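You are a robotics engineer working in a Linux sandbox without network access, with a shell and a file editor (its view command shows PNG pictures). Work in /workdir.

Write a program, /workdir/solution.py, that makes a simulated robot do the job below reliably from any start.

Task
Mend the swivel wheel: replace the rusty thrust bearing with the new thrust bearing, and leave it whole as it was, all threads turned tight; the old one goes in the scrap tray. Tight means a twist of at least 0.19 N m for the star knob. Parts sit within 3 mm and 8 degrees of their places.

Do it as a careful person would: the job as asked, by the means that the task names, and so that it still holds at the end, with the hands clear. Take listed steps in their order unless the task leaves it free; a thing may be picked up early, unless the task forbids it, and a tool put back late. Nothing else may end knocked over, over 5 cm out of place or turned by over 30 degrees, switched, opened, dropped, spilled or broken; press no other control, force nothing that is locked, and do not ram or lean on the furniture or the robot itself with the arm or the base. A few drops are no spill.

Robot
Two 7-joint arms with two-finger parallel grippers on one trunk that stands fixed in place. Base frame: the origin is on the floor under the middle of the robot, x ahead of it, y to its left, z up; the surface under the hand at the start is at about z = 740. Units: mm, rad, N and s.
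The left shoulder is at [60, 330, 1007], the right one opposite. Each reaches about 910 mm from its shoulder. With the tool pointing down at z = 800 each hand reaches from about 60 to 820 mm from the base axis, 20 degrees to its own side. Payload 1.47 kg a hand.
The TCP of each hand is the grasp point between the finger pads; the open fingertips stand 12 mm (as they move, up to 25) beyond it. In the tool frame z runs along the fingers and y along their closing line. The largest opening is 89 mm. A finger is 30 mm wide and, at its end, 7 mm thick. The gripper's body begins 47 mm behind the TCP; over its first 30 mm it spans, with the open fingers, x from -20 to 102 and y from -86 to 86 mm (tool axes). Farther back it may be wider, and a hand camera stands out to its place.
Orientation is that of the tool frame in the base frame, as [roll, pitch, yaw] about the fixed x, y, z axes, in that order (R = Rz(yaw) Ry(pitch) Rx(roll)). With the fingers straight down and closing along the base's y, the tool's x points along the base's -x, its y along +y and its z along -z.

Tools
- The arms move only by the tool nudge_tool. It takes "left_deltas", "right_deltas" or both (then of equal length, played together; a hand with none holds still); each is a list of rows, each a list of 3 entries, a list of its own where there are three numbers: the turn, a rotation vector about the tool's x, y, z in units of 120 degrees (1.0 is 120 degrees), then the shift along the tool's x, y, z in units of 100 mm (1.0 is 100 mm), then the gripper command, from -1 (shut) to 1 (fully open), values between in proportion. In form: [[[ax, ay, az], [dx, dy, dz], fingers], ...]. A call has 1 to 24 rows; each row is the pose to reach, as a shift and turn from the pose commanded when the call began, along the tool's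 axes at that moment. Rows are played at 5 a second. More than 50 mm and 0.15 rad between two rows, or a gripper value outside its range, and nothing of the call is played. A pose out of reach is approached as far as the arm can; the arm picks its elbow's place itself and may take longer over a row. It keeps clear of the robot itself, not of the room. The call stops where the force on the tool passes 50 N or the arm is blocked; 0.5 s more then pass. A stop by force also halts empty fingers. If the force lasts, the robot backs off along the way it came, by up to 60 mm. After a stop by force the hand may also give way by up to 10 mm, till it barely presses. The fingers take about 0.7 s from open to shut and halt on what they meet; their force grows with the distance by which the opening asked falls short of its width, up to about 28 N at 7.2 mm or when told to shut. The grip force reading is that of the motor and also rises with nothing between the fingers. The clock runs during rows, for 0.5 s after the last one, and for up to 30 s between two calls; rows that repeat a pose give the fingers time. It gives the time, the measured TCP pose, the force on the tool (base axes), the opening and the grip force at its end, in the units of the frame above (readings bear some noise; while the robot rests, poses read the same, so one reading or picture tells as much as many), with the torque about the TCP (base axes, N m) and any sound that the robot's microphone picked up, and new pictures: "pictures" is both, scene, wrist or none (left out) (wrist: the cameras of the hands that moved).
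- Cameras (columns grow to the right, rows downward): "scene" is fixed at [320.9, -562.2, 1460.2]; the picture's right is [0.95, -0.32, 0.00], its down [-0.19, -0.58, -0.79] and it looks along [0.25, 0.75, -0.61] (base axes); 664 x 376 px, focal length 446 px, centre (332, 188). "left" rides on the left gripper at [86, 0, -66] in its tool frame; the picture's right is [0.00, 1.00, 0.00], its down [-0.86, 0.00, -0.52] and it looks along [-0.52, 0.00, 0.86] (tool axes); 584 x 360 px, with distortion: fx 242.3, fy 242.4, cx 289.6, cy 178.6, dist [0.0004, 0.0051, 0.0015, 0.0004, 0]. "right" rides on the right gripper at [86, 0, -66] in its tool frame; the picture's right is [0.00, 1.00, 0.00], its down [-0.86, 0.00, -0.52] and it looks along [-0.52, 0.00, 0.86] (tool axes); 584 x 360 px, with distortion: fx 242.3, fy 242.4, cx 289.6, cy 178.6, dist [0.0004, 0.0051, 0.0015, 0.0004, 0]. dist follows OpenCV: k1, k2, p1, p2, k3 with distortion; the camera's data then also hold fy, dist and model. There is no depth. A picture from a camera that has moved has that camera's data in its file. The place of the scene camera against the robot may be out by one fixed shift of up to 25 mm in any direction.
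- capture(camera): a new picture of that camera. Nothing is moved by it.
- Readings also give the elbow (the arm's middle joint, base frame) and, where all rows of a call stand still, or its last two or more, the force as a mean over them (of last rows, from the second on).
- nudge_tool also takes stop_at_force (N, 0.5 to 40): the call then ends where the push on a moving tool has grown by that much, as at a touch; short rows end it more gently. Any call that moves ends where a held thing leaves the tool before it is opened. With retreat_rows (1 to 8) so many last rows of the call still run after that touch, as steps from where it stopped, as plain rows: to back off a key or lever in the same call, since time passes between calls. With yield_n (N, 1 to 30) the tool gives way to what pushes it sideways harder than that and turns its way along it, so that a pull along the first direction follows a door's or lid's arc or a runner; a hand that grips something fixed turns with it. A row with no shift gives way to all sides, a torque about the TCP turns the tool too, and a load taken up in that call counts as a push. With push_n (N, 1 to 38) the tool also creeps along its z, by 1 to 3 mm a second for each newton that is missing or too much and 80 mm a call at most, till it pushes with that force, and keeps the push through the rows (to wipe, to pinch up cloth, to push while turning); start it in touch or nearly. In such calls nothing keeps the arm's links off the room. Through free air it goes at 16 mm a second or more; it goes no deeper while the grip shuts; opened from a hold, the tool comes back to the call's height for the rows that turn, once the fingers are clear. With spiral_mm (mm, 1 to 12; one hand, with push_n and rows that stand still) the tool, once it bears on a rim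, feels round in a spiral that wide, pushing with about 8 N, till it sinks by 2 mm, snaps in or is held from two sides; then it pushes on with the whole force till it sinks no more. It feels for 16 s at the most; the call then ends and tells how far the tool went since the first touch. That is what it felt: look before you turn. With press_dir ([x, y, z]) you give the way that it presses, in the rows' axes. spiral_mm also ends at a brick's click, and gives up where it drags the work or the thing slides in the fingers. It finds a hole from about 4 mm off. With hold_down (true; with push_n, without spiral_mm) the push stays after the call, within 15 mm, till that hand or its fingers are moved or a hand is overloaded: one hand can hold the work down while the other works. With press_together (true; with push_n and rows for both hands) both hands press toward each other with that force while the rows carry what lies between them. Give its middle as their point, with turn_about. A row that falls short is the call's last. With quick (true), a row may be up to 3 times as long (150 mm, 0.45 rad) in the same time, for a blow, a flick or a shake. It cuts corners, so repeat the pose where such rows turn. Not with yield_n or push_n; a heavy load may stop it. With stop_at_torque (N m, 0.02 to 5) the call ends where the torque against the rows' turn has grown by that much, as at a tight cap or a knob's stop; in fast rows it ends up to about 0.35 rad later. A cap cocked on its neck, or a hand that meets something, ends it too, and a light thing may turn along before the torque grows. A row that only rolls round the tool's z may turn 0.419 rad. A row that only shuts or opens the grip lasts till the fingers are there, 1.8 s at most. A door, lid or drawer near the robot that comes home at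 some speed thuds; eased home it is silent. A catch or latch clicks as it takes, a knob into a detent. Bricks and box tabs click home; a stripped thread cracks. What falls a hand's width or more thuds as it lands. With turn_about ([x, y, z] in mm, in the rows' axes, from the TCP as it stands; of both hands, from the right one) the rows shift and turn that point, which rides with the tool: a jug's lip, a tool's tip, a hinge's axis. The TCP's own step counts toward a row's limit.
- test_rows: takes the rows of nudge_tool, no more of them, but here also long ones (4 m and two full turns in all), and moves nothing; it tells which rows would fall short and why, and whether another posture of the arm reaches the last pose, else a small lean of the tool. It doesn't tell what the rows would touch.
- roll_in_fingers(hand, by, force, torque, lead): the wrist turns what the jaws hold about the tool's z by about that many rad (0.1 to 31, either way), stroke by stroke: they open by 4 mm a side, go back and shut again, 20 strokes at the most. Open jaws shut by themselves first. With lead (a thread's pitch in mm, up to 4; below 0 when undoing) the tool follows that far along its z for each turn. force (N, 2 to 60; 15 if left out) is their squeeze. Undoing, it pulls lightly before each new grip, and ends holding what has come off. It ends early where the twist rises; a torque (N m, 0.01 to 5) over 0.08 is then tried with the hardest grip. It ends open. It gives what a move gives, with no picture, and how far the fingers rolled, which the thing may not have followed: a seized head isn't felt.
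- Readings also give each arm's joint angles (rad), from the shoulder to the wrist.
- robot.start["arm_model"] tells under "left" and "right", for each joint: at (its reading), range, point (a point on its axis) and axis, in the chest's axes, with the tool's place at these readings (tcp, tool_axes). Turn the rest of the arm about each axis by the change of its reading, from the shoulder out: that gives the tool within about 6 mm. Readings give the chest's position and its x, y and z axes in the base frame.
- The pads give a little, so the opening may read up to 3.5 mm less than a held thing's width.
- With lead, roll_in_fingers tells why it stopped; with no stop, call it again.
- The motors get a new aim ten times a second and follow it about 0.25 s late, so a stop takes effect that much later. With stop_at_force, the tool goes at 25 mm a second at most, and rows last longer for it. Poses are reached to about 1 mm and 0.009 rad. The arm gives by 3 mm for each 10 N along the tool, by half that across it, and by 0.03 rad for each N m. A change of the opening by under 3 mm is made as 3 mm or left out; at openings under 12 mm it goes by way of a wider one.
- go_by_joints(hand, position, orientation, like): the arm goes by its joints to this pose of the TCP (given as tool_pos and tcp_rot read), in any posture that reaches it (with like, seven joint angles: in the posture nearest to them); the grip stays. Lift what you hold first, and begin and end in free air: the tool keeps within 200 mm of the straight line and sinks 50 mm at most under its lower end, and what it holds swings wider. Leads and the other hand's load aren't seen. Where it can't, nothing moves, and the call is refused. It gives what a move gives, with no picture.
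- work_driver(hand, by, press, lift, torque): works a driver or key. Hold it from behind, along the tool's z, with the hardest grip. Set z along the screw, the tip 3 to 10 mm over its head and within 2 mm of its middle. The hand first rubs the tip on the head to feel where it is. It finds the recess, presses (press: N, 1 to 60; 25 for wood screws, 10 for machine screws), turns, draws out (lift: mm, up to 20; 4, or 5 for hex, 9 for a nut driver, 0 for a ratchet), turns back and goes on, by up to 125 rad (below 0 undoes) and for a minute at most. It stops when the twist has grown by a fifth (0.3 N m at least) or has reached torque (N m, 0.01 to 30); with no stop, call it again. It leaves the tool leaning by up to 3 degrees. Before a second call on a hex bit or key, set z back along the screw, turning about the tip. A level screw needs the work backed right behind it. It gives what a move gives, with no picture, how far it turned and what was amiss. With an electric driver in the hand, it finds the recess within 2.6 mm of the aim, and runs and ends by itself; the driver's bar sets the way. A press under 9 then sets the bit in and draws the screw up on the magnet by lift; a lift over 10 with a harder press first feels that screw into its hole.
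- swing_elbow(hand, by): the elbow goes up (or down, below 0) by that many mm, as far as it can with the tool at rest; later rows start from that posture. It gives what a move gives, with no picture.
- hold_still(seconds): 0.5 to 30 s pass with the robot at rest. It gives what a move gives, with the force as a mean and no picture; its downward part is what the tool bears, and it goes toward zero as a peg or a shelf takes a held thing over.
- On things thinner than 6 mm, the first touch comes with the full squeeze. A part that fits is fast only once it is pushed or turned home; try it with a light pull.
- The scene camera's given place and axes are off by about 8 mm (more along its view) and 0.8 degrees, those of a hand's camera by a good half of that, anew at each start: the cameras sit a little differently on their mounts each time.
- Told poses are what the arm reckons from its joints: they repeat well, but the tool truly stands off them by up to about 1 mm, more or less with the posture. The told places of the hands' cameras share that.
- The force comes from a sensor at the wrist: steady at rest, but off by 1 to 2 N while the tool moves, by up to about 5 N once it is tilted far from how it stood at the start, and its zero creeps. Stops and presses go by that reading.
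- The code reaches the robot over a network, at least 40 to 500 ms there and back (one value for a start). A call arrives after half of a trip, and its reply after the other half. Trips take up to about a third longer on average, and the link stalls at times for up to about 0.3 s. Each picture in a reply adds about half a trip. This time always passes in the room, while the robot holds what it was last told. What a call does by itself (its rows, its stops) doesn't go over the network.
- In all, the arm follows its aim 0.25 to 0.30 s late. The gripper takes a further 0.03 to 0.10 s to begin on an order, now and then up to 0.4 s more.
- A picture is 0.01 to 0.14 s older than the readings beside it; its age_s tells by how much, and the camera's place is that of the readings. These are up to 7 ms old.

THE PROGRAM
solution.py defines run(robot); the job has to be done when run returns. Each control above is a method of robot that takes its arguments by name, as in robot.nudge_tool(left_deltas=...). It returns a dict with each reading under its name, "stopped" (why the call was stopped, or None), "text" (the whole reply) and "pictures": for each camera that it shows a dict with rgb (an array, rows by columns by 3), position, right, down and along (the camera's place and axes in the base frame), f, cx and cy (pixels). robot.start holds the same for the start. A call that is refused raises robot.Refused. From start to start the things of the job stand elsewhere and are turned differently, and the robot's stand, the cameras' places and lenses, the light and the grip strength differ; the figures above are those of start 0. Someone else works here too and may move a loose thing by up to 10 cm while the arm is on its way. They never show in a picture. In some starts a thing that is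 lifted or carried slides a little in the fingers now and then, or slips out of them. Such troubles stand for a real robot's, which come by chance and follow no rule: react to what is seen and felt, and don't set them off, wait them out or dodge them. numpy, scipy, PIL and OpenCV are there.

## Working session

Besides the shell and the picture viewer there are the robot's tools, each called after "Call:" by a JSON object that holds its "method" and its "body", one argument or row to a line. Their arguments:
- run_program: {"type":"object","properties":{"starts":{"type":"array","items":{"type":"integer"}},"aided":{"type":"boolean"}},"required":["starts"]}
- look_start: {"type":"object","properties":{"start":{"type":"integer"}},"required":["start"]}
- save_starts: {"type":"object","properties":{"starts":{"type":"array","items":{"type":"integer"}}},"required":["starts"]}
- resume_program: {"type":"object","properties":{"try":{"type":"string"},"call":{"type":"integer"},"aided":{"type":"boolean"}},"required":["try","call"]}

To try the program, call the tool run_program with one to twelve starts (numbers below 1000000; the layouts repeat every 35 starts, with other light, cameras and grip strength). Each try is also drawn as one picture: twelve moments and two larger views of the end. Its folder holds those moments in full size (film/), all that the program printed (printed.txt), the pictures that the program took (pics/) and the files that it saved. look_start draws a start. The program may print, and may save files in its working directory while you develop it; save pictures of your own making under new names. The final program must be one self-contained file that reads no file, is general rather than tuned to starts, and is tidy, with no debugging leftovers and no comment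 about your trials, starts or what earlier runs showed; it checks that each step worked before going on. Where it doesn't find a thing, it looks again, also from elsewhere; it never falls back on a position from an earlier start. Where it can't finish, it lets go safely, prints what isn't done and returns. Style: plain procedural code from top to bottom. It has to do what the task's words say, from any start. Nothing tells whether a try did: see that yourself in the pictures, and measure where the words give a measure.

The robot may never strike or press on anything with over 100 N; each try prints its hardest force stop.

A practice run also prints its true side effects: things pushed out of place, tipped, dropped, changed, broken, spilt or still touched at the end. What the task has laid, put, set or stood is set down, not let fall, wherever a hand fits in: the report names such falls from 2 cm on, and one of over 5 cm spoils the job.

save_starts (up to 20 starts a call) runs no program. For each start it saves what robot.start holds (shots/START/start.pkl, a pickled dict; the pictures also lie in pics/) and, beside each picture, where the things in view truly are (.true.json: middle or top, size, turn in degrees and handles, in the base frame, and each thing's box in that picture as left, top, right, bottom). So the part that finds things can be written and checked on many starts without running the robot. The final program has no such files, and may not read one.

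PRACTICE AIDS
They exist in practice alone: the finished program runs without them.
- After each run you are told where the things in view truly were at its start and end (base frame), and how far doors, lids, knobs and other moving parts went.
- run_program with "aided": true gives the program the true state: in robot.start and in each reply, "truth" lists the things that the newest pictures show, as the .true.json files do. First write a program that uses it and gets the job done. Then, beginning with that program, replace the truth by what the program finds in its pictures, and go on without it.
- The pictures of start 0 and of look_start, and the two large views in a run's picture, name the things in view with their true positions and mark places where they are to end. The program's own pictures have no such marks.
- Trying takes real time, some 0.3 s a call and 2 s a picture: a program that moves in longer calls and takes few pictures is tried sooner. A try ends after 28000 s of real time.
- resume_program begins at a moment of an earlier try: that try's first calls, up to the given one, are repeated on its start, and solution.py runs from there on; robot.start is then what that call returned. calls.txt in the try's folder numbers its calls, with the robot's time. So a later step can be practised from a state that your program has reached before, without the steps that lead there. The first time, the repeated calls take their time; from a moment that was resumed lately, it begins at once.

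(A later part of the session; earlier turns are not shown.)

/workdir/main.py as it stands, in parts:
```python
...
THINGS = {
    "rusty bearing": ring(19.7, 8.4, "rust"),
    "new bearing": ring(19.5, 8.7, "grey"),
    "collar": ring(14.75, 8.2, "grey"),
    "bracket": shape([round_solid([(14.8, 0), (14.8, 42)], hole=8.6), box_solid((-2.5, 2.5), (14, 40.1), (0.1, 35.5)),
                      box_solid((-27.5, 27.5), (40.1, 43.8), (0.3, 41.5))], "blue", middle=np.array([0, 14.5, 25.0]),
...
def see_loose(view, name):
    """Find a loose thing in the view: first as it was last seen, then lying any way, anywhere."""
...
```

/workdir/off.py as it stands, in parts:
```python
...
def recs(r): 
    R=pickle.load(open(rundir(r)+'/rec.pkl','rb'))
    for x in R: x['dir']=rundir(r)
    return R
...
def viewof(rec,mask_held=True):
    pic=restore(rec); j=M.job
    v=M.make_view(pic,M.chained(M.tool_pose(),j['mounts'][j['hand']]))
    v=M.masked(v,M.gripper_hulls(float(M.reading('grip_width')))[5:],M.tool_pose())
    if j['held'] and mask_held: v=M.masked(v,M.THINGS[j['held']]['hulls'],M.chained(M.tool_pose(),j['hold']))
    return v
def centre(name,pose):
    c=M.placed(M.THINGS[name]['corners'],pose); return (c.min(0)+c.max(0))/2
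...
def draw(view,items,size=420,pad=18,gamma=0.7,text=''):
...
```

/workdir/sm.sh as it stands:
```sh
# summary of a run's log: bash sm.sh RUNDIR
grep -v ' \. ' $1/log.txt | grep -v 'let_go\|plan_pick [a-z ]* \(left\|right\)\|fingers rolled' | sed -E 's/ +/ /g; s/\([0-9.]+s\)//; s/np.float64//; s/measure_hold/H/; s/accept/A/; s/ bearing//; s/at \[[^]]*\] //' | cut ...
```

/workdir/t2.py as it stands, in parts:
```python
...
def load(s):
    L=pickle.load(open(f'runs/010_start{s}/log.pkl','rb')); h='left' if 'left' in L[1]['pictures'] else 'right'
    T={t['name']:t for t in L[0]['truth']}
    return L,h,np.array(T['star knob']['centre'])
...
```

```bash
cd /workdir && python3 -c "
import pickle,numpy as np
np.set_printoptions(precision=2,suppress=True,linewidth=200)
for s in range(35):
    st=pickle.load(open(f'shots/{s}/start.pkl','rb'))
    print(s,np.array(st['left_joint angles']),np.array(st['left_tool_pos']).round(),np.array(st['right_joint angles']),np.array(st['right_tool_pos']).round())
"; bash sm.sh runs/014_start23 | sed -n 45,75p; bash sm.sh runs/014_start23 | grep -n -B4 -A3 "no room" | head -40
```

```text
0 [ 1.3  -0.67 -0.52  2.   -0.32  1.74 -2.32] [ 336.  200. 1148.] [ 0.61 -0.14  0.06  1.61  0.01  1.68 -2.47] [ 385.  -68. 1173.]
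1 [ 1.04 -0.39 -0.36  1.72 -0.14  1.78 -2.47] [ 359.  157. 1196.] [ 1.14 -0.62 -0.44  2.05 -0.25  1.67 -2.4 ] [ 339. -195. 1134.]
2 [ 0.95 -0.42 -0.31  1.76 -0.13  1.78 -2.5 ] [ 352.  171. 1195.] [ 1.06 -0.42 -0.38  1.98 -0.15  1.56 -2.43] [ 365. -141. 1119.]
3 [ 1.17 -0.52 -0.45  1.83 -0.22  1.77 -2.41] [ 347.  182. 1182.] [ 0.93 -0.3  -0.26  1.86 -0.07  1.57 -2.46] [ 376. -108. 1131.]
4 [ 0.96 -0.48 -0.32  1.86 -0.15  1.74 -2.49] [ 347.  180. 1175.] [ 0.62 -0.16  0.03  1.55  0.01  1.75 -2.5 ] [ 382.  -85. 1195.]
5 [ 1.02 -0.42 -0.35  1.96 -0.14  1.59 -2.45] [ 363.  145. 1130.] [ 0.94 -0.32 -0.27  1.93 -0.08  1.52 -2.46] [ 376. -111. 1116.]
6 [ 0.82 -0.22 -0.16  1.62 -0.04  1.73 -2.49] [ 378.  103. 1189.] [ 1.18 -0.53 -0.46  1.94 -0.23  1.68 -2.4 ] [ 351. -173. 1150.]
7 [ 1.18 -0.4  -0.45  1.69 -0.17  1.81 -2.42] [ 359.  156. 1203.] [ 0.86 -0.27 -0.19  1.9  -0.05  1.51 -2.46] [ 379.  -96. 1113.]
8 [ 0.9  -0.39 -0.28  1.68 -0.11  1.84 -2.53] [ 351.  175. 1216.] [ 0.82 -0.22 -0.17  1.56 -0.04  1.8  -2.5 ] [ 375. -113. 1210.]
9 [ 0.73 -0.17 -0.09  1.5  -0.02  1.82 -2.51] [ 378.  104. 1217.] [ 1.25 -0.59 -0.47  1.77 -0.27  1.9  -2.38] [ 330. -211. 1210.]
10 [ 0.63 -0.18  0.02  1.63  0.    1.69 -2.49] [ 382.   84. 1176.] [ 1.22 -0.55 -0.46  1.75 -0.24  1.88 -2.4 ] [ 336. -200. 1210.]
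11 [ 0.93 -0.29 -0.27  1.72 -0.07  1.71 -2.48] [ 372.  122. 1179.] [ 1.14 -0.39 -0.43  1.71 -0.16  1.79 -2.44] [ 359. -155. 1199.]
12 [ 1.43 -0.89 -0.71  2.06 -0.55  1.8  -2.34] [ 369.  281. 1117.] [ 0.6  -0.13  0.06  1.55  0.01  1.73 -2.48] [ 385.  -72. 1188.]
13 [ 0.76 -0.26 -0.11  1.81 -0.03  1.58 -2.48] [ 379.   99. 1139.] [ 1.19 -0.67 -0.47  2.04 -0.28  1.71 -2.37] [ 333. -206. 1142.]
14 [ 1.06 -0.61 -0.4   2.06 -0.22  1.65 -2.43] [ 339.  196. 1131.] [ 0.74 -0.18 -0.1   1.53 -0.02  1.8  -2.5 ] [ 378. -102. 1210.]
15 [ 1.08 -0.63 -0.41  2.1  -0.24  1.62 -2.42] [ 338.  198. 1119.] [ 0.84 -0.24 -0.18  1.7  -0.04  1.68 -2.48] [ 378. -104. 1172.]
16 [ 0.81 -0.32 -0.2   1.64 -0.07  1.82 -2.54] [ 361.  153. 1214.] [ 1.14 -0.38 -0.43  1.72 -0.16  1.77 -2.44] [ 362. -148. 1192.]
17 [ 1.05 -0.75 -0.56  2.12 -0.38  1.68 -2.57] [ 359.  291. 1113.] [ 0.56 -0.04  0.13  1.34  0.01  1.84 -2.45] [ 388.  -56. 1220.]
18 [ 0.99 -0.31 -0.31  1.73 -0.09  1.71 -2.46] [ 371.  126. 1177.] [ 1.11 -0.3  -0.41  1.58 -0.12  1.84 -2.46] [ 366. -140. 1220.]
19 [ 1.18 -0.42 -0.46  1.87 -0.18  1.66 -2.4 ] [ 364.  144. 1152.] [ 1.01 -0.4  -0.35  1.99 -0.13  1.53 -2.44] [ 368. -133. 1111.]
20 [ 1.16 -0.51 -0.43  1.73 -0.21  1.87 -2.43] [ 340.  195. 1213.] [ 0.85 -0.26 -0.18  1.81 -0.04  1.58 -2.47] [ 380.  -97. 1139.]
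21 [ 1.47 -0.81 -0.7   1.93 -0.51  1.85 -2.36] [ 375.  271. 1151.] [ 0.16  0.15  0.4   1.41 -0.06  1.59 -2.58] [ 503.  -78. 1128.]
22 [ 1.02 -0.6  -0.35  1.82 -0.21  1.89 -2.48] [ 318.  228. 1208.] [ 0.92 -0.29 -0.25  1.89 -0.07  1.53 -2.46] [ 377. -104. 1120.]
23 [ 0.89 -0.24 -0.21  1.79 -0.05  1.58 -2.45] [ 382.   90. 1139.] [ 1.19 -0.66 -0.46  1.99 -0.28  1.76 -2.37] [ 329. -210. 1156.]
24 [ 1.1  -0.42 -0.41  1.93 -0.16  1.61 -2.42] [ 364.  144. 1137.] [ 1.2  -0.54 -0.48  2.01 -0.24  1.62 -2.38] [ 354. -167. 1128.]
25 [ 1.22 -0.48 -0.49  1.97 -0.22  1.6  -2.37] [ 362.  149. 1126.] [ 1.19 -0.56 -0.48  2.04 -0.25  1.6  -2.37] [ 352. -171. 1120.]
26 [ 1.19 -0.52 -0.46  1.83 -0.23  1.77 -2.4 ] [ 347.  181. 1181.] [ 0.91 -0.28 -0.25  1.72 -0.07  1.7  -2.48] [ 373. -118. 1176.]
27 [ 0.92 -0.49 -0.3   2.02 -0.14  1.6  -2.49] [ 352.  171. 1127.] [ 0.68 -0.19 -0.01  1.74 -0.    1.59 -2.47] [ 384.  -74. 1144.]
28 [ 1.33 -0.47 -0.55  1.82 -0.24  1.73 -2.35] [ 360.  154. 1171.] [ 1.14 -0.39 -0.43  1.66 -0.17  1.84 -2.44] [ 356. -164. 1214.]
29 [ 0.87 -0.24 -0.21  1.67 -0.05  1.7  -2.48] [ 378.  105. 1178.] [ 1.22 -0.56 -0.46  1.78 -0.25  1.86 -2.4 ] [ 336. -201. 1204.]
30 [ 1.15 -0.68 -0.44  2.03 -0.27  1.73 -2.39] [ 329.  212. 1147.] [ 0.93 -0.3  -0.26  1.88 -0.08  1.56 -2.46] [ 376. -110. 1129.]
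31 [ 0.95 -0.48 -0.32  1.9  -0.15  1.7  -2.49] [ 349.  177. 1163.] [ 1.06 -0.38 -0.37  1.77 -0.13  1.72 -2.45] [ 364. -144. 1177.]
32 [ 1.15 -0.74 -0.44  2.08 -0.3   1.74 -2.38] [ 320.  226. 1141.] [ 1.01 -0.31 -0.34  1.68 -0.1   1.75 -2.47] [ 369. -131. 1192.]
33 [ 1.33 -0.41 -0.55  1.68 -0.21  1.81 -2.37] [ 362.  150. 1202.] [ 1.15 -0.41 -0.43  1.71 -0.17  1.81 -2.44] [ 356. -163. 1203.]
34 [ 1.   -0.54 -0.35  1.77 -0.18  1.88 -2.5 ] [ 329.  212. 1214.] [ 0.98 -0.36 -0.32  1.96 -0.11  1.53 -2.45] [ 371. -125. 1115.]
104 355.1 = A new False share 0.66 col 0.15 tilt 0 ERR [-0.4 0.1 -0.4] ttilt 0 [0.66] 
104 355.1 find ('new',)
106 357.9 = A new True share 0.63 col 0.58 tilt 0 ERR [-1.1 0.1 -0.8] ttilt 0 [0.63] 
108 361.6 = A new False share 0.64 col 0.13 tilt 0 ERR [-0.3 0.3 -0.4] ttilt 0 [0.64] 
108 361.6 = A new False share 0.64 col 0.13 tilt 0 ERR [-0.3 0.3 -0.4] ttilt 0 [0.64] 
108 361.6 find ('new',)
110 364.4 = A new True share 0.71 col 0.57 tilt 0 ERR [-1. 0.5 -0.8] ttilt 0 [0.71] 
112 368.0 = A new False share 0.65 col 0.13 tilt 0 ERR [-0.3 0.3 -0.1] ttilt 0 [0.65] 
112 368.0 = A new False share 0.66 col 0.13 tilt 0 ERR [-0.3 0.2 -0.1] ttilt 0 [0.66] 
112 368.0 find ('new',)
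114 370.8 = A new True share 0.68 col 0.58 tilt 0 ERR [-0.8 0.2 -0.7] ttilt 0 [0.68] 
116 374.4 = A new False share 0.62 col 0.14 tilt 0 ERR [-0.1 0.3 -0.6] ttilt 0 [0.62] 
116 374.4 = A new False share 0.62 col 0.14 tilt 0 ERR [-0.1 0.3 -0.6] ttilt 0 [0.62] 
116 374.4 find ('new',)
118 378.8 = A new True share 0.70 col 0.58 tilt 0 ERR [-0.7 0.5 -0.8] ttilt 0 [0.7] 
120 382.6 = A new False share 0.66 col 0.12 tilt 0 ERR [ 0.1 0.4 -0.5] ttilt 0 [0.66] 
120 382.6 = A new False share 0.66 col 0.12 tilt 0 ERR [ 0.2 0.4 -0.6] ttilt 0 [0.66] 
120 382.6 find ('new',)
122 385.6 = A new True share 0.71 col 0.59 tilt 0 ERR [-1.1 0.1 -0.8] ttilt 0 [0.71] 
122 385.6 !! pick the new doesn't stay in one place
122 385.6 back_off 
124 389.4 find ('new',)
126 391.4 = A new True share 0.68 col 0.60 tilt 0 ERR [-0.5 -0. -0.8] ttilt 0 [0.68] 
126 391.4 pick ('new', 'stem')
128 394.7 = A new False share 0.63 col 0.14 tilt 0 ERR [ 0.1 0.3 -0.4] ttilt 0 [0.63] 
128 394.7 = A new False share 0.63 col 0.14 tilt 0 ERR [ 0. 0.3 -0.4] ttilt 0 [0.63] 
128 394.7 = A new False share 0.71 col 0.15 tilt 90 ERR [ 160.4 -159.8 13.1] ttilt 0 [0.71] 
128 394.7 find ('new',)
130 398.0 = A new True share 0.68 col 0.58 tilt 0 ERR [-0.9 0.2 -0.8] ttilt 0 [0.68] 
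132 401.6 = A new False share 0.63 col 0.14 tilt 0 ERR [-0.3 0.4 -0.3] ttilt 0 [0.63] 
132 401.6 = A new False share 0.63 col 0.14 tilt 0 ERR [-0.3 0.4 -0.3] ttilt 0 [0.63] 
169-218 538.0 = A new True share 0.70 col 0.58 tilt 0 ERR [-0.7 0.5 -0.7] ttilt 0 [0.7] 
170-220 541.7 = A new False share 0.65 col 0.14 tilt 0 ERR [ 0.4 0.1 -0.3] ttilt 0 [0.65] 
171-220 541.7 = A new False share 0.64 col 0.14 tilt 0 ERR [ 0.5 0.1 -0.4] ttilt 0 [0.64] 
172-220 541.7 = A new True share 0.78 col 0.15 tilt 90 ERR [ 161.6 -160.8 13.1] ttilt 0 [0.78] 
173:220 541.7 !! plan_pick there is no room to take the new
174:220 541.7 !! pick there is no room to take the new
175-220 541.7 back_off 
176-222 545.1 find ('new',)
177-228 552.3 = A new False share 0.11 col 0.83 tilt 90 ERR [ 155.9 -646.1 1.6] ttilt 0 [0.11] 
--
258-306 687.8 = A new True share 0.67 col 0.57 tilt 0 ERR [-0.7 0.5 -0.8] ttilt 0 [0.67] 
259-308 691.5 = A new False share 0.65 col 0.13 tilt 0 ERR [ 0.4 0.2 -0.6] ttilt 0 [0.65] 
260-308 691.5 = A new False share 0.65 col 0.13 tilt 0 ERR [ 0.3 0.2 -0.5] ttilt 0 [0.65] 
261-308 691.5 = A new True share 0.78 col 0.16 tilt 90 ERR [ 161. -160. 13.1] ttilt 0 [0.78] 
262:308 691.5 !! plan_pick there is no room to take the new
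263:308 691.5 !! pick there is no room to take the new
264-308 691.5 back_off 
265-310 694.9 !! transfer the new couldn't be brought to the stem
266-310 694.9 withdraw 
```

```bash
cd /workdir && cat mont.py; python3 -c "
from off import *
R={r['pic'][0]:r for r in recs('014_start23') if r['f']=='see_loose'}
ims=[]
for n in (104,220,106):
    v=viewof(R[n]); im=(255*(v['rgb'][...,::-1]/255)**0.8).astype(np.uint8)
    g=cv2.cvtColor((255*v['colours']['grey']*(0.4+0.6*v['free'])+30*(1-v['free'])).clip(0,255).astype(np.uint8),8)
    ims.append(np.hstack([im,g]))
cv2.imwrite('v/a.png',np.vstack(ims))
"
```

```text
import sys,cv2,numpy as np
def mont(files,out,cols,scale=1.0):
    ims=[cv2.imread(f) if isinstance(f,str) else f for f in files]
    ims=[cv2.resize(i,None,fx=scale,fy=scale,interpolation=cv2.INTER_CUBIC if scale>1 else cv2.INTER_AREA) for i in ims]
    h=max(i.shape[0] for i in ims);w=max(i.shape[1] for i in ims)
    rows=(len(ims)+cols-1)//cols
    M=np.zeros((rows*h,cols*w,3),np.uint8)
    for k,i in enumerate(ims):
        M[k//cols*h:k//cols*h+i.shape[0],k%cols*w:k%cols*w+i.shape[1]]=i
    cv2.imwrite(out,M)
if __name__=='__main__':
    mont(sys.argv[4:],sys.argv[1],int(sys.argv[2]),float(sys.argv[3]))
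```

View /workdir/v/a.png

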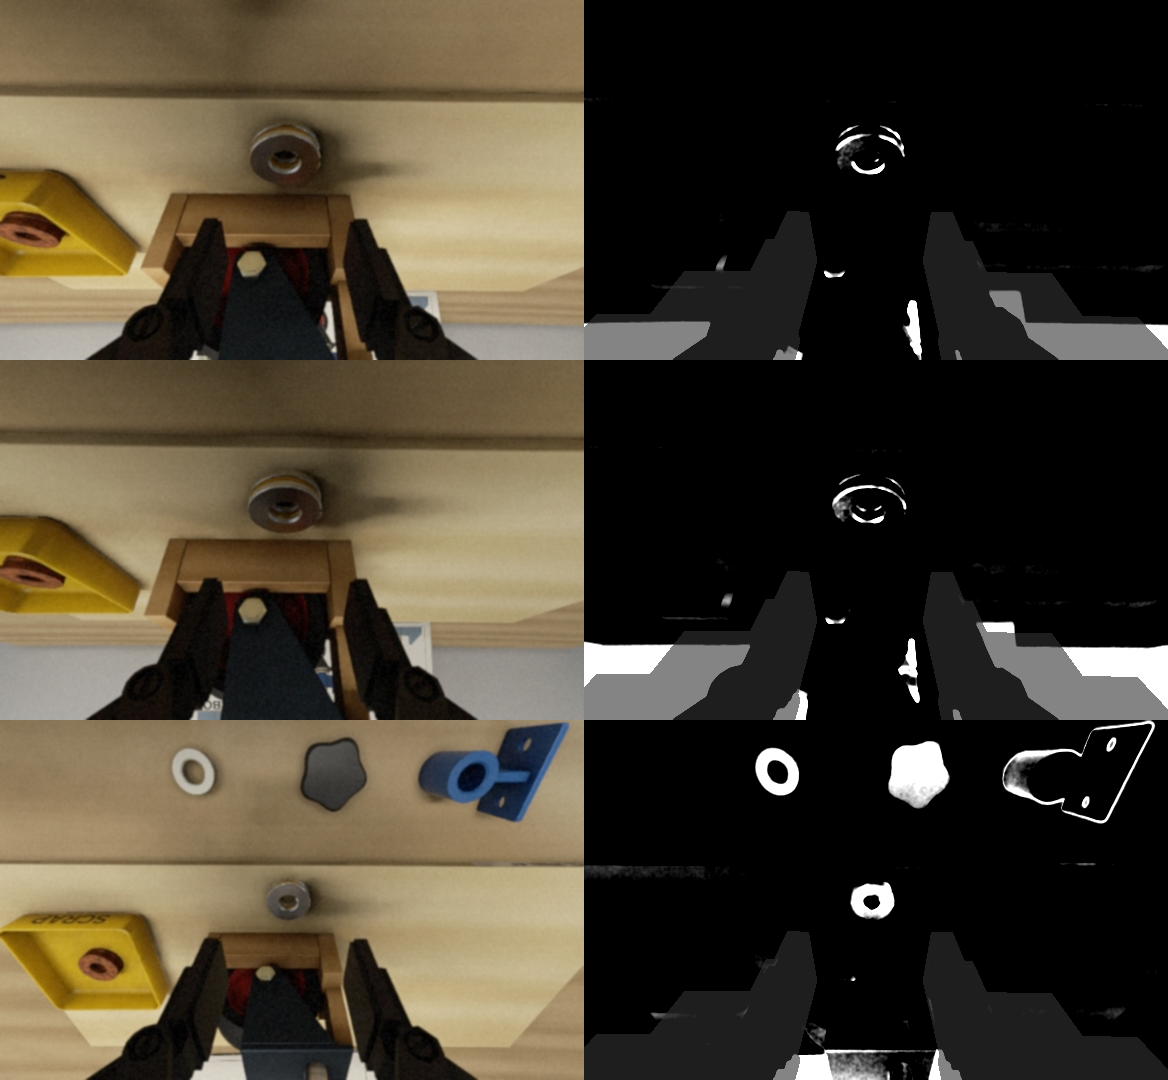

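```bash
cd /workdir; cat t17.py; grep -h "= accept" runs/014*/log.txt runs/013_start0/log.txt | sed -E 's/.*accept //' | python3 -c "
import sys,re,collections,numpy as np
D=collections.defaultdict(list)
for l in sys.stdin:
    m=re.match(r'(.*) (True|False) share (\S+) col (\S+) at \[(.*?)\] tilt (\d+)(?: ERR \[(.*?)\])?',l)
    z=float(m[5].split()[2]); e=np.abs(np.array(m[7].split(),float)).max() if m[7] else 99
    D[m[1],'stem' if z>850 else 'loose',e<5].append((float(m[3]),float(m[4])))
for k in sorted(D): print(k,sorted(set(D[k]))[:14] if k[2] else sorted(set(D[k]))[::-1][:14])
"
```

```text
"""cross test: every on_stem view against every ring name; and loose search for names that are absent"""
from off import *
import sys
sk=M.seek; S=[]
def seek(*a): r=sk(*a); S.append(round(r[1],2)); return r
M.seek=seek
def accept(v,n,p,s):
    t=cur['truth'].get(NAMES[n]); e=centre(n,p)-t['centre'] if t else None
    ok=e is not None and np.abs(e).max()<5
    if not ok and s>0.3: print(cur['dir'][5:],cur['pic'][0],cur['args'],'as',n,S[-2:],f"{s:.2f} col {M.colour_share(v,M.THINGS[n],p):.2f}",e)
    return False
M.accept=accept
for d in sorted(glob.glob(f'runs/{sys.argv[1]}*')):
  for cur in recs(d[5:]):
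    if cur['f']!='see_on_stem': continue
    v=viewof(cur)
    for n in M.SEATS: S.clear(); M.see_on_stem(v,n)
('bracket', 'loose', np.False_) [(0.86, 0.44), (0.8, 0.43)]
('bracket', 'loose', np.True_) [(0.44, 0.36), (0.44, 0.37), (0.8, 0.42), (0.81, 0.33), (0.81, 0.45), (0.82, 0.45), (0.83, 0.42), (0.84, 0.47), (0.89, 0.45), (0.91, 0.43)]
('bracket', 'stem', np.True_) [(0.6, 0.39), (0.6, 0.4), (0.75, 0.46), (0.77, 0.47), (0.79, 0.61), (0.82, 0.58), (0.84, 0.37), (0.84, 0.6), (0.85, 0.52), (0.86, 0.43), (0.9, 0.59), (0.91, 0.6)]
('collar', 'loose', np.True_) [(0.72, 0.47), (0.72, 0.52), (0.72, 0.59), (0.73, 0.56), (0.73, 0.77), (0.75, 0.47), (0.76, 0.54), (0.76, 0.61), (0.77, 0.54), (0.79, 0.77), (0.83, 0.53)]
('collar', 'stem', np.True_) [(0.49, 0.77), (0.56, 0.76), (0.56, 0.83), (0.61, 0.52), (0.63, 0.7), (0.66, 0.6), (0.67, 0.82), (0.68, 0.58), (0.68, 0.67), (0.69, 0.83), (0.7, 0.51), (0.75, 0.55)]
('knob', 'loose', np.True_) [(0.62, 1.0), (0.66, 0.99), (0.7, 0.97), (0.71, 1.0), (0.74, 0.94), (0.75, 0.89), (0.77, 0.91), (0.78, 0.88), (0.79, 0.86), (0.8, 0.88), (0.8, 0.96), (0.83, 0.89)]
('knob', 'stem', np.True_) [(0.75, 0.85), (0.77, 0.99), (0.78, 0.83), (0.78, 0.87), (0.81, 0.84), (0.84, 0.83), (0.89, 1.0), (0.9, 0.83), (0.92, 0.83)]
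('new bearing', 'loose', np.False_) [(0.78, 0.16), (0.78, 0.15), (0.76, 0.15), (0.71, 0.17), (0.71, 0.16), (0.71, 0.15), (0.71, 0.14), (0.7, 0.15), (0.67, 0.17), (0.67, 0.15), (0.21, 0.03), (0.11, 0.83)]
('new bearing', 'loose', np.True_) [(0.54, 0.61), (0.55, 0.53), (0.57, 0.52), (0.58, 0.52), (0.58, 0.53), (0.59, 0.52), (0.6, 0.13), (0.6, 0.16), (0.6, 0.43), (0.6, 0.47), (0.6, 0.51), (0.61, 0.13), (0.61, 0.15), (0.61, 0.16)]
('new bearing', 'stem', np.True_) [(0.56, 0.62), (0.63, 0.64), (0.64, 0.74), (0.64, 0.75), (0.64, 0.79)]
('rusty bearing', 'loose', np.False_) [(0.23, 0.4)]
('rusty bearing', 'loose', np.True_) [(0.48, 0.57), (0.62, 0.8), (0.64, 0.78), (0.68, 0.74), (0.68, 0.84), (0.68, 1.0), (0.69, 0.69), (0.69, 0.72), (0.73, 0.51), (0.77, 0.63)]
('rusty bearing', 'stem', np.False_) [(0.5, 0.55), (0.5, 0.52), (0.46, 0.53)]
('rusty bearing', 'stem', np.True_) [(0.45, 0.6), (0.47, 0.7), (0.49, 0.67), (0.53, 0.58), (0.56, 0.68), (0.58, 0.6), (0.6, 0.66), (0.62, 0.71), (0.64, 0.8), (0.73, 0.78)]
('tray', 'loose', np.False_) [(0.22, 0.8)]
('tray', 'loose', np.True_) [(0.43, 0.7), (0.57, 0.86), (0.58, 0.59), (0.58, 0.68), (0.61, 0.46), (0.61, 0.5), (0.64, 0.4), (0.64, 0.86), (0.65, 0.82), (0.67, 0.55), (0.67, 0.73), (0.69, 0.43), (0.73, 0.8), (0.74, 0.82)]
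```

```bash
cd /workdir && grep -h "= accept \(rusty\|bracket\)" runs/014*/log.txt runs/013_start0/log.txt | python3 -c "
import sys,re,numpy as np
for l in sys.stdin:
    m=re.search(r'ERR \[(.*?)\]',l)
    if not m or np.abs(np.array(m[1].split(),float)).max()>3: print(l.strip()[:170])
"; python3 -c "
from off import *
R={r['pic'][0]:r for r in recs('014_start23') if r['f']=='see_loose'}
P=[]
M.accept=lambda v,n,p,s:(P.append((p,s)),False)[1]
v=viewof(R[220]); M.see_loose(v,'new bearing'); print([(centre('new bearing',p),s) for p,s in P])
cv2.imwrite('v/a.png',np.hstack([cv2.resize(draw(v,[(M.THINGS['new bearing'],p)]),(420,420)) for p,s in P[:3]]))
"
```

```text
124  423.2     = accept rusty bearing True share 0.62 col 0.80 at [ 575.1 -225.7  758.8] tilt 0 ERR [ 0.1 -0.7 -3.2] ttilt 0 [0.62] (0.0s)
94  340.7     = accept rusty bearing False share 0.23 col 0.40 at [ 546.  -358.5  759.1] tilt 90 ERR [-34.  -83.5  -2.9] ttilt 0 [0.49, 0.23] (0.0s)
94  340.7     = accept rusty bearing True share 0.48 col 0.57 at [ 583.9 -279.6  757.7] tilt 0 ERR [ 3.9 -4.6 -4.3] ttilt 0 [0.48] (0.0s)
98  383.7     = accept rusty bearing True share 0.68 col 0.84 at [ 671.2 -175.2  758.6] tilt 0 ERR [-1.8 -1.2 -3.4] ttilt 0 [0.68] (0.0s)
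81  360.7     = accept bracket True share 0.86 col 0.44 at [ 498.1 -156.6  761.7] tilt 0 ERR [9.1 2.4 0.7] ttilt 0 [0.86] (0.0s)
226  663.9     = accept bracket True share 0.80 col 0.43 at [ 495.9 -156.1  761.8] tilt 0 ERR [6.9 2.9 0.8] ttilt 0 [0.8] (0.0s)
81  332.5     = accept rusty bearing True share 0.46 col 0.53 at [574.5 100.7 876.1] tilt 0 ERR [-0.5  0.7  5.1] ttilt 0  (0.0s)
94  355.8     = accept rusty bearing True share 0.50 col 0.55 at [574.1 101.  877. ] tilt 0 ERR [ 0.1 -0.   6. ] ttilt 0  (0.0s)
98  366.5     = accept rusty bearing True share 0.50 col 0.52 at [574.2 100.2 878.3] tilt 0 ERR [ 0.2 -0.8  7.3] ttilt 0  (0.0s)
[(array([497.4, -69.9, 757.7]), 0.6483951310941102), (array([497.5, -69.9, 757.6]), 0.64430903702809), (array([ 658.6, -230.8,  771.1]), 0.7818989827193271)]
```

View /workdir/v/a.png

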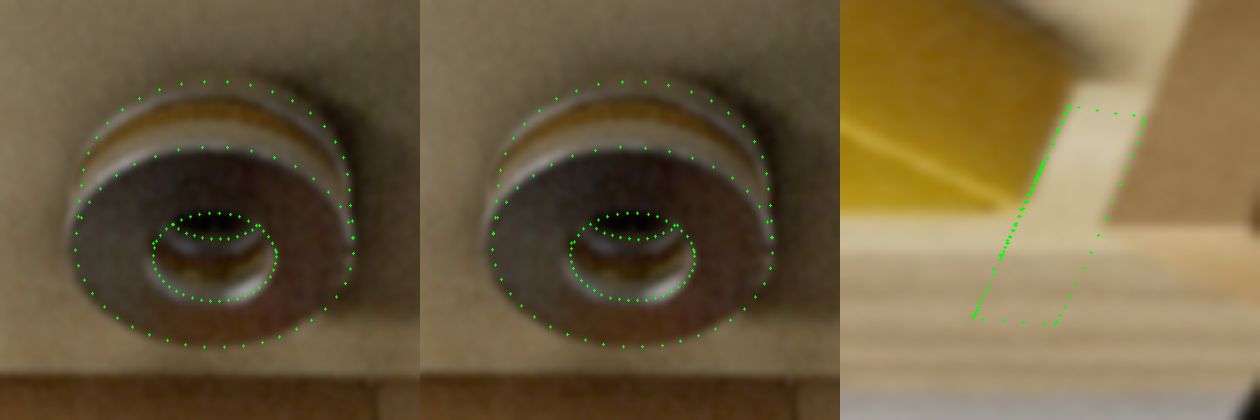

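```bash
cd /workdir && for s in 1 9; do echo START $s; awk '/transfer \(.rusty/{p=1} /transfer \(.new/{p=0} p' runs/014_start$s/log.txt | grep -v "let_go" | sed -E 's/ +/ /g' | cut -c1-170 | grep -v "1 {'pictures" | head -52; done
```

```text
START 1
 84 346.6 transfer ('rusty bearing', 'tray')
 84 346.6 pick ('rusty bearing', 'tray')
 84 346.6 = plan_pick rusty bearing right [571.0 0.2 896.2 y-0 l0.60] w 39.4 (0.6s)
 85 349.9 . r 8 [571.5 -1.3 942.1 y360 l0.60] w 57.5 F [-0.2 0. 0.3] Tz 0.00 
 86 350.9 = accept rusty bearing True share 0.64 col 0.80 at [574. 0.5 871.2] tilt 0 ERR [-1. 0.5 0.2] ttilt 0 [0.64, 0.64] (0.0s)
 86 350.9 = plan_pick rusty bearing right [570.5 0.5 896.1 y-0 l0.60] w 39.4 (0.6s)
 87 352.7 . r 1 [571.8 0.6 935.7 y360 l0.60] w 57.5 F [-0.3 0. 0.2] Tz 0.00 
 88 355.5 . r 10 {'stop_at_force': 7} [569.9 0.4 895.8 y360 l0.60] w 57.5 F [-0.2 0. 0. ] Tz 0.01 
 89 357.6 . r 1 [569.9 0.3 896.0 y360 l0.60] w 40.0 F [ 0. 0.2 -0.2] Tz -0.01 
 90 362.0 . r 18 {'stop_at_force': 10} [570.2 0.1 985.5 y360 l0.60] w 40.0 F [ 0.2 0.2 -0.3] Tz -0.02 
 91 363.0 = measure_hold rusty bearing [0.58, 0.58, 0.58] mid [10.8 -0.1 22.9] up 0.61 at [574.2 0.1 960.3] tilt 0 ERR [-0.8 0.1 0.3] ttilt 0 (0.2s)
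 91 363.0 put ('rusty bearing', 'tray')
 92 364.8 . r 2 [570.1 -45.1 983.8 y354 l0.60] w 40.0 F [ 0. 0.5 -0.2] Tz -0.04 
 93 367.0 . r 7 [571.0 -190.6 867.0 y334 l0.61] w 40.0 F [-0.1 0.1 -0.5] Tz -0.02 
 94 368.2 . r 2 [569.9 -221.5 829.5 y330 l0.61] w 40.0 F [ 0.1 -0.2 -0.5] Tz 0.01 
 95 369.2 = measure_hold rusty bearing [0.53, 0.61, 0.6] mid [14.1 -0. 27.7] up 0.90 at [ 573.7 -223.6 798.6] tilt 17 ERR [-1.3 0.4 -5.4] ttilt 0 (0.2s)
 95 369.2 = accept tray True share 0.43 col 0.70 at [ 574.7 -224.1 765. ] tilt 0 ERR [-0.3 0.9 -1. ] ttilt 0 [0.55, 0.43] (0.0s)
 96 371.2 . r 2 [542.3 -192.8 867.9 y330 l0.62] w 40.0 F [ 0.6 0.1 -0.2] Tz -0.05 
 97 372.5 . r 2 [515.8 -162.2 869.8 y330 l0.63] w 40.0 F [ 0.3 0.5 -0.1] Tz -0.07 
 98 375.5 . r 11 [304.3 64.4 824.4 y330 l0.70] w 40.0 F [ 0.4 -0.2 -0.4] Tz -0.01 
 99 376.6 = measure_hold rusty bearing [0.43, 0.58, 0.7] mid [10.7 0.1 23.7] up 0.66 at [310.5 60.9 799.1] tilt 2 ERR [-0.5 -0.1 -0.9] ttilt 5 (0.2s)
100 378.4 . r 1 [303.9 63.2 810.5 y330 l0.67] w 40.0 F [ 0.1 -0.3 -0.6] Tz 0.00 
101 380.6 . r 7 {'stop_at_force': 4} [305.6 63.0 778.8 y330 l0.66] w 40.0 F [ 0.1 0.1 -0.1] Tz -0.02 
102 382.8 . r 7 {'stop_at_force': 3} [304.8 62.8 771.5 y330 l0.67] w 40.0 F [ 0.3 -0.7 2.1] Tz 0.02 
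103 384.0 . r 1 [304.7 62.9 770.4 y330 l0.67] w 54.0 F [0.1 0.2 0.3] Tz -0.03 
104 386.9 . r 10 {'stop_at_force': 10} [304.1 62.5 815.5 y330 l0.67] w 54.0 F [ 0.5 -0.5 0.5] Tz 0.01 
105 387.9 = accept rusty bearing True share 0.73 col 0.51 at [309.2 60. 746.6] tilt 0 ERR [-1.8 0. 0.6] ttilt 0 [0.73] (0.0s)
105 387.9 pick ('rusty bearing', 'tray')
105 387.9 = plan_pick rusty bearing right [309.2 60.0 767.1 y-30 l0.00] w 39.4 (0.8s)
106 391.0 . r 6 [309.6 60.0 812.4 y330 l-0.00] w 56.8 F [-0.2 -0.2 0. ] Tz -0.01 
107 392.0 = accept rusty bearing True share 0.69 col 0.72 at [309.8 59.8 746.2] tilt 0 ERR [-1.2 -0.2 0.2] ttilt 0 [0.69] (0.0s)
107 392.0 = plan_pick rusty bearing right [309.8 59.8 766.7 y-30 l0.00] w 39.4 (0.9s)
108 394.1 . r 1 [309.9 60.2 806.8 y330 l0.01] w 56.8 F [0.1 0.3 0.6] Tz 0.00 
109 397.1 . r 11 {'stop_at_force': 7} [310.1 59.7 766.8 y330 l-0.00] w 56.8 F [0. 0.1 0.7] Tz 0.00 
110 398.4 . r 1 [309.8 59.4 766.7 y330 l-0.00] w 40.0 F [-0.2 -0.2 1.1] Tz 0.00 
111 401.0 . r 9 {'stop_at_force': 10} [309.9 59.9 806.9 y330 l-0.00] w 40.0 F [ 0.1 0. -0.4] Tz 0.00 
112 402.0 = measure_hold rusty bearing [0.6, 0.6, 0.6] mid [ 0.2 -0. 20. ] up -0.01 at [309.6 60.1 786.5] tilt 0 ERR [-1.4 0.1 0.5] ttilt 0 (0.2s)
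112 402.0 put ('rusty bearing', 'tray')
113 405.3 . r 10 [492.4 -136.3 865.8 y330 l-0.00] w 40.0 F [ 0. 0.7 -0.2] Tz 0.00 
114 406.5 . r 2 [519.5 -166.0 865.4 y330 l-0.01] w 40.0 F [ 0.2 -0.1 0.1] Tz 0.00 
115 408.1 . r 3 [574.9 -224.3 825.1 y330 l-0.00] w 40.0 F [-0.2 -0.2 -0.4] Tz 0.00 
116 409.1 = measure_hold rusty bearing [0.62, 0.63, 0.64] mid [ 0.2 0.1 20. ] up -0.01 at [ 574.7 -224.4 805.3] tilt 0 ERR [-1.3 0.6 0.3] ttilt 0 (0.2s)
116 409.1 = accept tray True share 0.65 col 0.82 at [ 574.8 -223.8 764.6] tilt 0 ERR [-0.2 1.2 -1.4] ttilt 0 [0.48, 0.65] (0.0s)
117 411.2 . r 3 [575.7 -223.8 824.7 y315 l-0.01] w 40.0 F [ 0.2 0. -0.4] Tz -0.01 
118 412.2 = measure_hold rusty bearing [0.66, 0.66, 0.66] mid [ 0.2 0. 19.9] up -0.01 at [ 575.4 -223.6 805. ] tilt 0 ERR [-0.6 0.4 -0. ] ttilt 1 (0.1s)
118 412.2 = accept tray True share 0.73 col 0.80 at [ 574. -224.1 764.9] tilt 0 ERR [-1. 0.9 -1.1] ttilt 0 [0.73] (0.0s)
119 413.6 . r 1 [574.3 -224.4 820.0 y315 l-0.01] w 40.0 F [ 0.4 0. -0.1] Tz 0.01 
120 415.9 . r 7 {'stop_at_force': 4} [574.1 -224.2 788.1 y315 l-0.01] w 40.0 F [-0.3 0.3 0. ] Tz 0.00 
121 418.1 . r 6 {'stop_at_force': 3} [574.1 -224.5 782.4 y315 l-0.01] w 40.0 F [0.1 0.3 0.7] Tz 0.00 STOP stopped in row 6 (right hand): the force on the tool changed by 
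122 419.3 . r 1 [574.0 -224.5 782.4 y315 l-0.01] w 54.0 F [-0.2 0.1 0.6] Tz 0.00 
123 422.2 . r 10 {'stop_at_force': 10} [574.4 -224.5 827.9 y315 l-0.01] w 54.0 F [-0.3 0.4 0.2] Tz 0.00 
124 423.2 = accept rusty bearing True share 0.62 col 0.80 at [ 575.1 -225.7 758.8] tilt 0 ERR [ 0.1 -0.7 -3.2] ttilt 0 [0.62] (0.0s)
START 9
 81 360.7 transfer ('rusty bearing', 'tray')
 81 360.7 pick ('rusty bearing', 'tray')
 81 360.7 = plan_pick rusty bearing right [671.8 -49.1 898.1 y-15 l0.60] w 39.3 (0.6s)
 82 364.2 . r 8 [634.0 -72.6 969.2 y345 l0.50] w 57.7 F [ 0. 0.1 -0.6] Tz -0.06 
 83 365.5 . r 1 [652.2 -60.1 968.6 y345 l0.56] w 57.7 F [ 0.2 0.3 -0.7] Tz -0.08 
 84 367.1 . r 2 [671.9 -48.9 943.5 y345 l0.60] w 57.7 F [ 0.1 0. -0.6] Tz -0.07 
 85 368.3 = accept rusty bearing True share 0.62 col 0.71 at [675.1 -50.5 873.3] tilt 0 ERR [ 0.1 -0.5 2.3] ttilt 0 [0.62, 0.65] (0.0s)
 85 368.3 = plan_pick rusty bearing right [671.6 -49.6 898.2 y-15 l0.60] w 39.4 (0.5s)
 86 370.4 . r 1 [671.7 -49.5 938.4 y345 l0.60] w 57.7 F [ 0.1 0. -0.4] Tz -0.06 
 87 373.6 . r 11 {'stop_at_force': 7} [672.1 -49.9 897.3 y345 l0.60] w 57.7 F [ 0.1 0.1 -0.2] Tz -0.07 
 88 375.7 . r 1 [672.2 -49.9 897.9 y345 l0.60] w 38.9 F [ 0. -0.2 -0.4] Tz -0.04 
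 89 380.4 . r 18 {'stop_at_force': 10} [671.3 -49.7 986.9 y345 l0.60] w 38.9 F [-0.1 -0.1 -1.2] Tz -0.06 
 90 381.6 = measure_hold rusty bearing [0.62, 0.63, 0.64] mid [11.5 0. 22.2] up 0.60 at [674.3 -50.6 961.5] tilt 0 ERR [ 0.3 -0.6 2.5] ttilt 0 (0.2s)
 90 381.6 put ('rusty bearing', 'tray')
 91 383.7 . r 2 [671.7 -96.8 985.9 y342 l0.60] w 38.9 F [ 0.2 0.3 -1.3] Tz -0.09 
 92 385.8 . r 5 [671.3 -196.4 906.8 y335 l0.59] w 38.9 F [ 0.2 0.6 -0.7] Tz -0.10 
 93 387.6 . r 4 [671.6 -274.6 830.9 y330 l0.60] w 38.9 F [ 0. 0.1 -1.2] Tz -0.05 
 94 388.9 = measure_hold rusty bearing [0.48, 0.55, 0.6] mid [ 9.7 -0.1 19.6] up 0.76 at [ 674.4 -276.6 808.9] tilt 9 ERR [ 0.4 -0.6 4.9] ttilt 0 (0.2s)
 94 388.9 = accept tray False share 0.22 col 0.80 at [ 683.4 -277.8 768. ] tilt 0 ERR [ 8.4 -2.8 2. ] ttilt 0 [0.45, 0.22] (0.0s)
 94 388.9 find ('tray',)
 95 391.8 . r 6 [597.1 -230.5 981.2 y330 l0.00] w 38.4 F [ 0. 0.1 -1.4] Tz -0.01 
 96 393.0 = measure_hold rusty bearing [0.56, 0.56, 0.59] mid [ 9.7 -0.1 19.6] up 0.77 at [ 589.8 -226.1 961.9] tilt 44 ERR [ 2.8 -2.1 4.9] ttilt 34 (0.2s)
 96 393.0 = accept tray True share 0.58 col 0.68 at [ 677. -278.1 768.2] tilt 0 ERR [ 2. -3.1 2.2] ttilt 0 [0.58] (0.0s)
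 97 398.0 . r 15 [485.9 142.8 815.0 y330 l0.70] w 38.4 F [ 0.6 0.2 -1.4] Tz -0.10 
 98 399.3 = measure_hold rusty bearing [0.57, 0.66, 0.66] mid [11.7 -0.1 21.9] up 0.60 at [489.4 140.1 791. ] tilt 6 ERR [0.4 0.1 2. ] ttilt 6 (0.2s)
 99 401.4 . r 1 [487.8 141.6 813.2 y330 l0.60] w 38.4 F [ 0.5 -0.3 -1.4] Tz -0.05 
100 403.9 . r 7 {'stop_at_force': 4} [488.0 141.1 779.0 y330 l0.60] w 38.4 F [ 0.3 -0.2 -1.3] Tz -0.05 
101 406.0 . r 5 {'stop_at_force': 3} [487.2 141.3 773.0 y330 l0.60] w 38.4 F [ 0.5 -0.2 -0.1] Tz -0.07 
102 407.5 . r 1 [487.3 141.4 771.9 y330 l0.60] w 52.1 F [ 0.4 0.1 -0.5] Tz -0.07 
103 410.6 . r 10 {'stop_at_force': 10} [487.5 141.4 817.2 y330 l0.59] w 52.1 F [ 0. 0. -1.] Tz -0.05 
104 411.8 = accept rusty bearing True share 0.77 col 0.63 at [489.8 140. 748.6] tilt 0 ERR [0.8 0. 2.6] ttilt 0 [0.77] (0.0s)
104 411.8 pick ('rusty bearing', 'tray')
104 411.8 = plan_pick rusty bearing right [489.8 140.0 769.1 y-30 l0.00] w 39.4 (0.8s)
105 415.2 . r 5 [489.3 139.9 814.4 y330 l0.00] w 56.8 F [ 0.2 -0.5 -0.3] Tz -0.01 
106 416.4 = accept rusty bearing True share 0.69 col 0.69 at [490.1 139.5 748.2] tilt 0 ERR [ 1.1 -0.5 2.2] ttilt 0 [0.69] (0.0s)
106 416.4 = plan_pick rusty bearing right [490.1 139.5 768.8 y-30 l0.00] w 39.4 (0.8s)
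107 418.7 . r 1 [489.6 139.8 808.6 y330 l-0.00] w 56.8 F [ 0.1 -0.3 -0.2] Tz 0.00 
108 421.7 . r 10 {'stop_at_force': 7} [490.6 139.0 768.9 y330 l0.00] w 56.8 F [ 0.1 -0.5 -0.4] Tz 0.00 
109 423.7 . r 1 [490.5 138.9 768.8 y330 l0.00] w 38.4 F [ 0.1 -0.5 -0.3] Tz -0.01 
110 426.6 . r 9 {'stop_at_force': 10} [491.0 139.1 809.1 y330 l0.00] w 38.4 F [ 0.1 -0.1 -1. ] Tz -0.01 
111 427.8 = measure_hold rusty bearing [0.6, 0.61, 0.62] mid [ 0.8 0. 21. ] up -0.01 at [490.2 139.5 787.6] tilt 1 ERR [ 1.2 -0.5 1.6] ttilt 0 (0.2s)
111 427.8 put ('rusty bearing', 'tray')
112 431.3 . r 9 [593.1 -90.5 903.1 y330 l-0.00] w 38.4 F [ 0.1 0. -0.6] Tz 0.00 
113 433.5 . r 5 [645.9 -207.4 901.7 y330 l-0.01] w 38.4 F [ 0.1 0.3 -1. ] Tz -0.01 
114 435.4 . r 4 [677.7 -278.2 830.3 y330 l-0.01] w 38.4 F [-0.4 0. -0.5] Tz 0.00 
115 436.5 = measure_hold rusty bearing [0.67, 0.67, 0.68] mid [ 0.8 -0. 21. ] up -0.01 at [ 676.5 -277.9 809.2] tilt 0 ERR [ 0.5 -0.9 2.2] ttilt 1 (0.2s)
115 436.5 = accept tray True share 0.64 col 0.86 at [ 676.3 -275.3 767.3] tilt 0 ERR [ 1.3 -0.3 1.3] ttilt 0 [0.64] (0.0s)
116 438.8 . r 3 [677.7 -276.7 828.6 y315 l-0.01] w 38.4 F [-0.1 -0.1 -0.8] Tz 0.00 
117 440.0 = measure_hold rusty bearing [0.63, 0.63, 0.62] mid [ 0.8 0. 21. ] up -0.01 at [ 676.8 -275.7 807.4] tilt 0 ERR [ 0.8 -0.7 1.4] ttilt 1 (0.2s)
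117 440.0 = accept tray True share 0.74 col 0.82 at [ 675.7 -275.3 767.5] tilt 0 ERR [ 0.7 -0.3 1.5] ttilt 0 [0.74] (0.0s)
118 441.9 . r 1 [676.6 -276.2 824.0 y315 l-0.02] w 38.4 F [ 0.1 -0.4 -0.6] Tz 0.00 
119 444.4 . r 7 {'stop_at_force': 4} [676.3 -276.0 792.2 y315 l-0.01] w 38.4 F [ 0.3 -0.1 -0.8] Tz 0.00 
```

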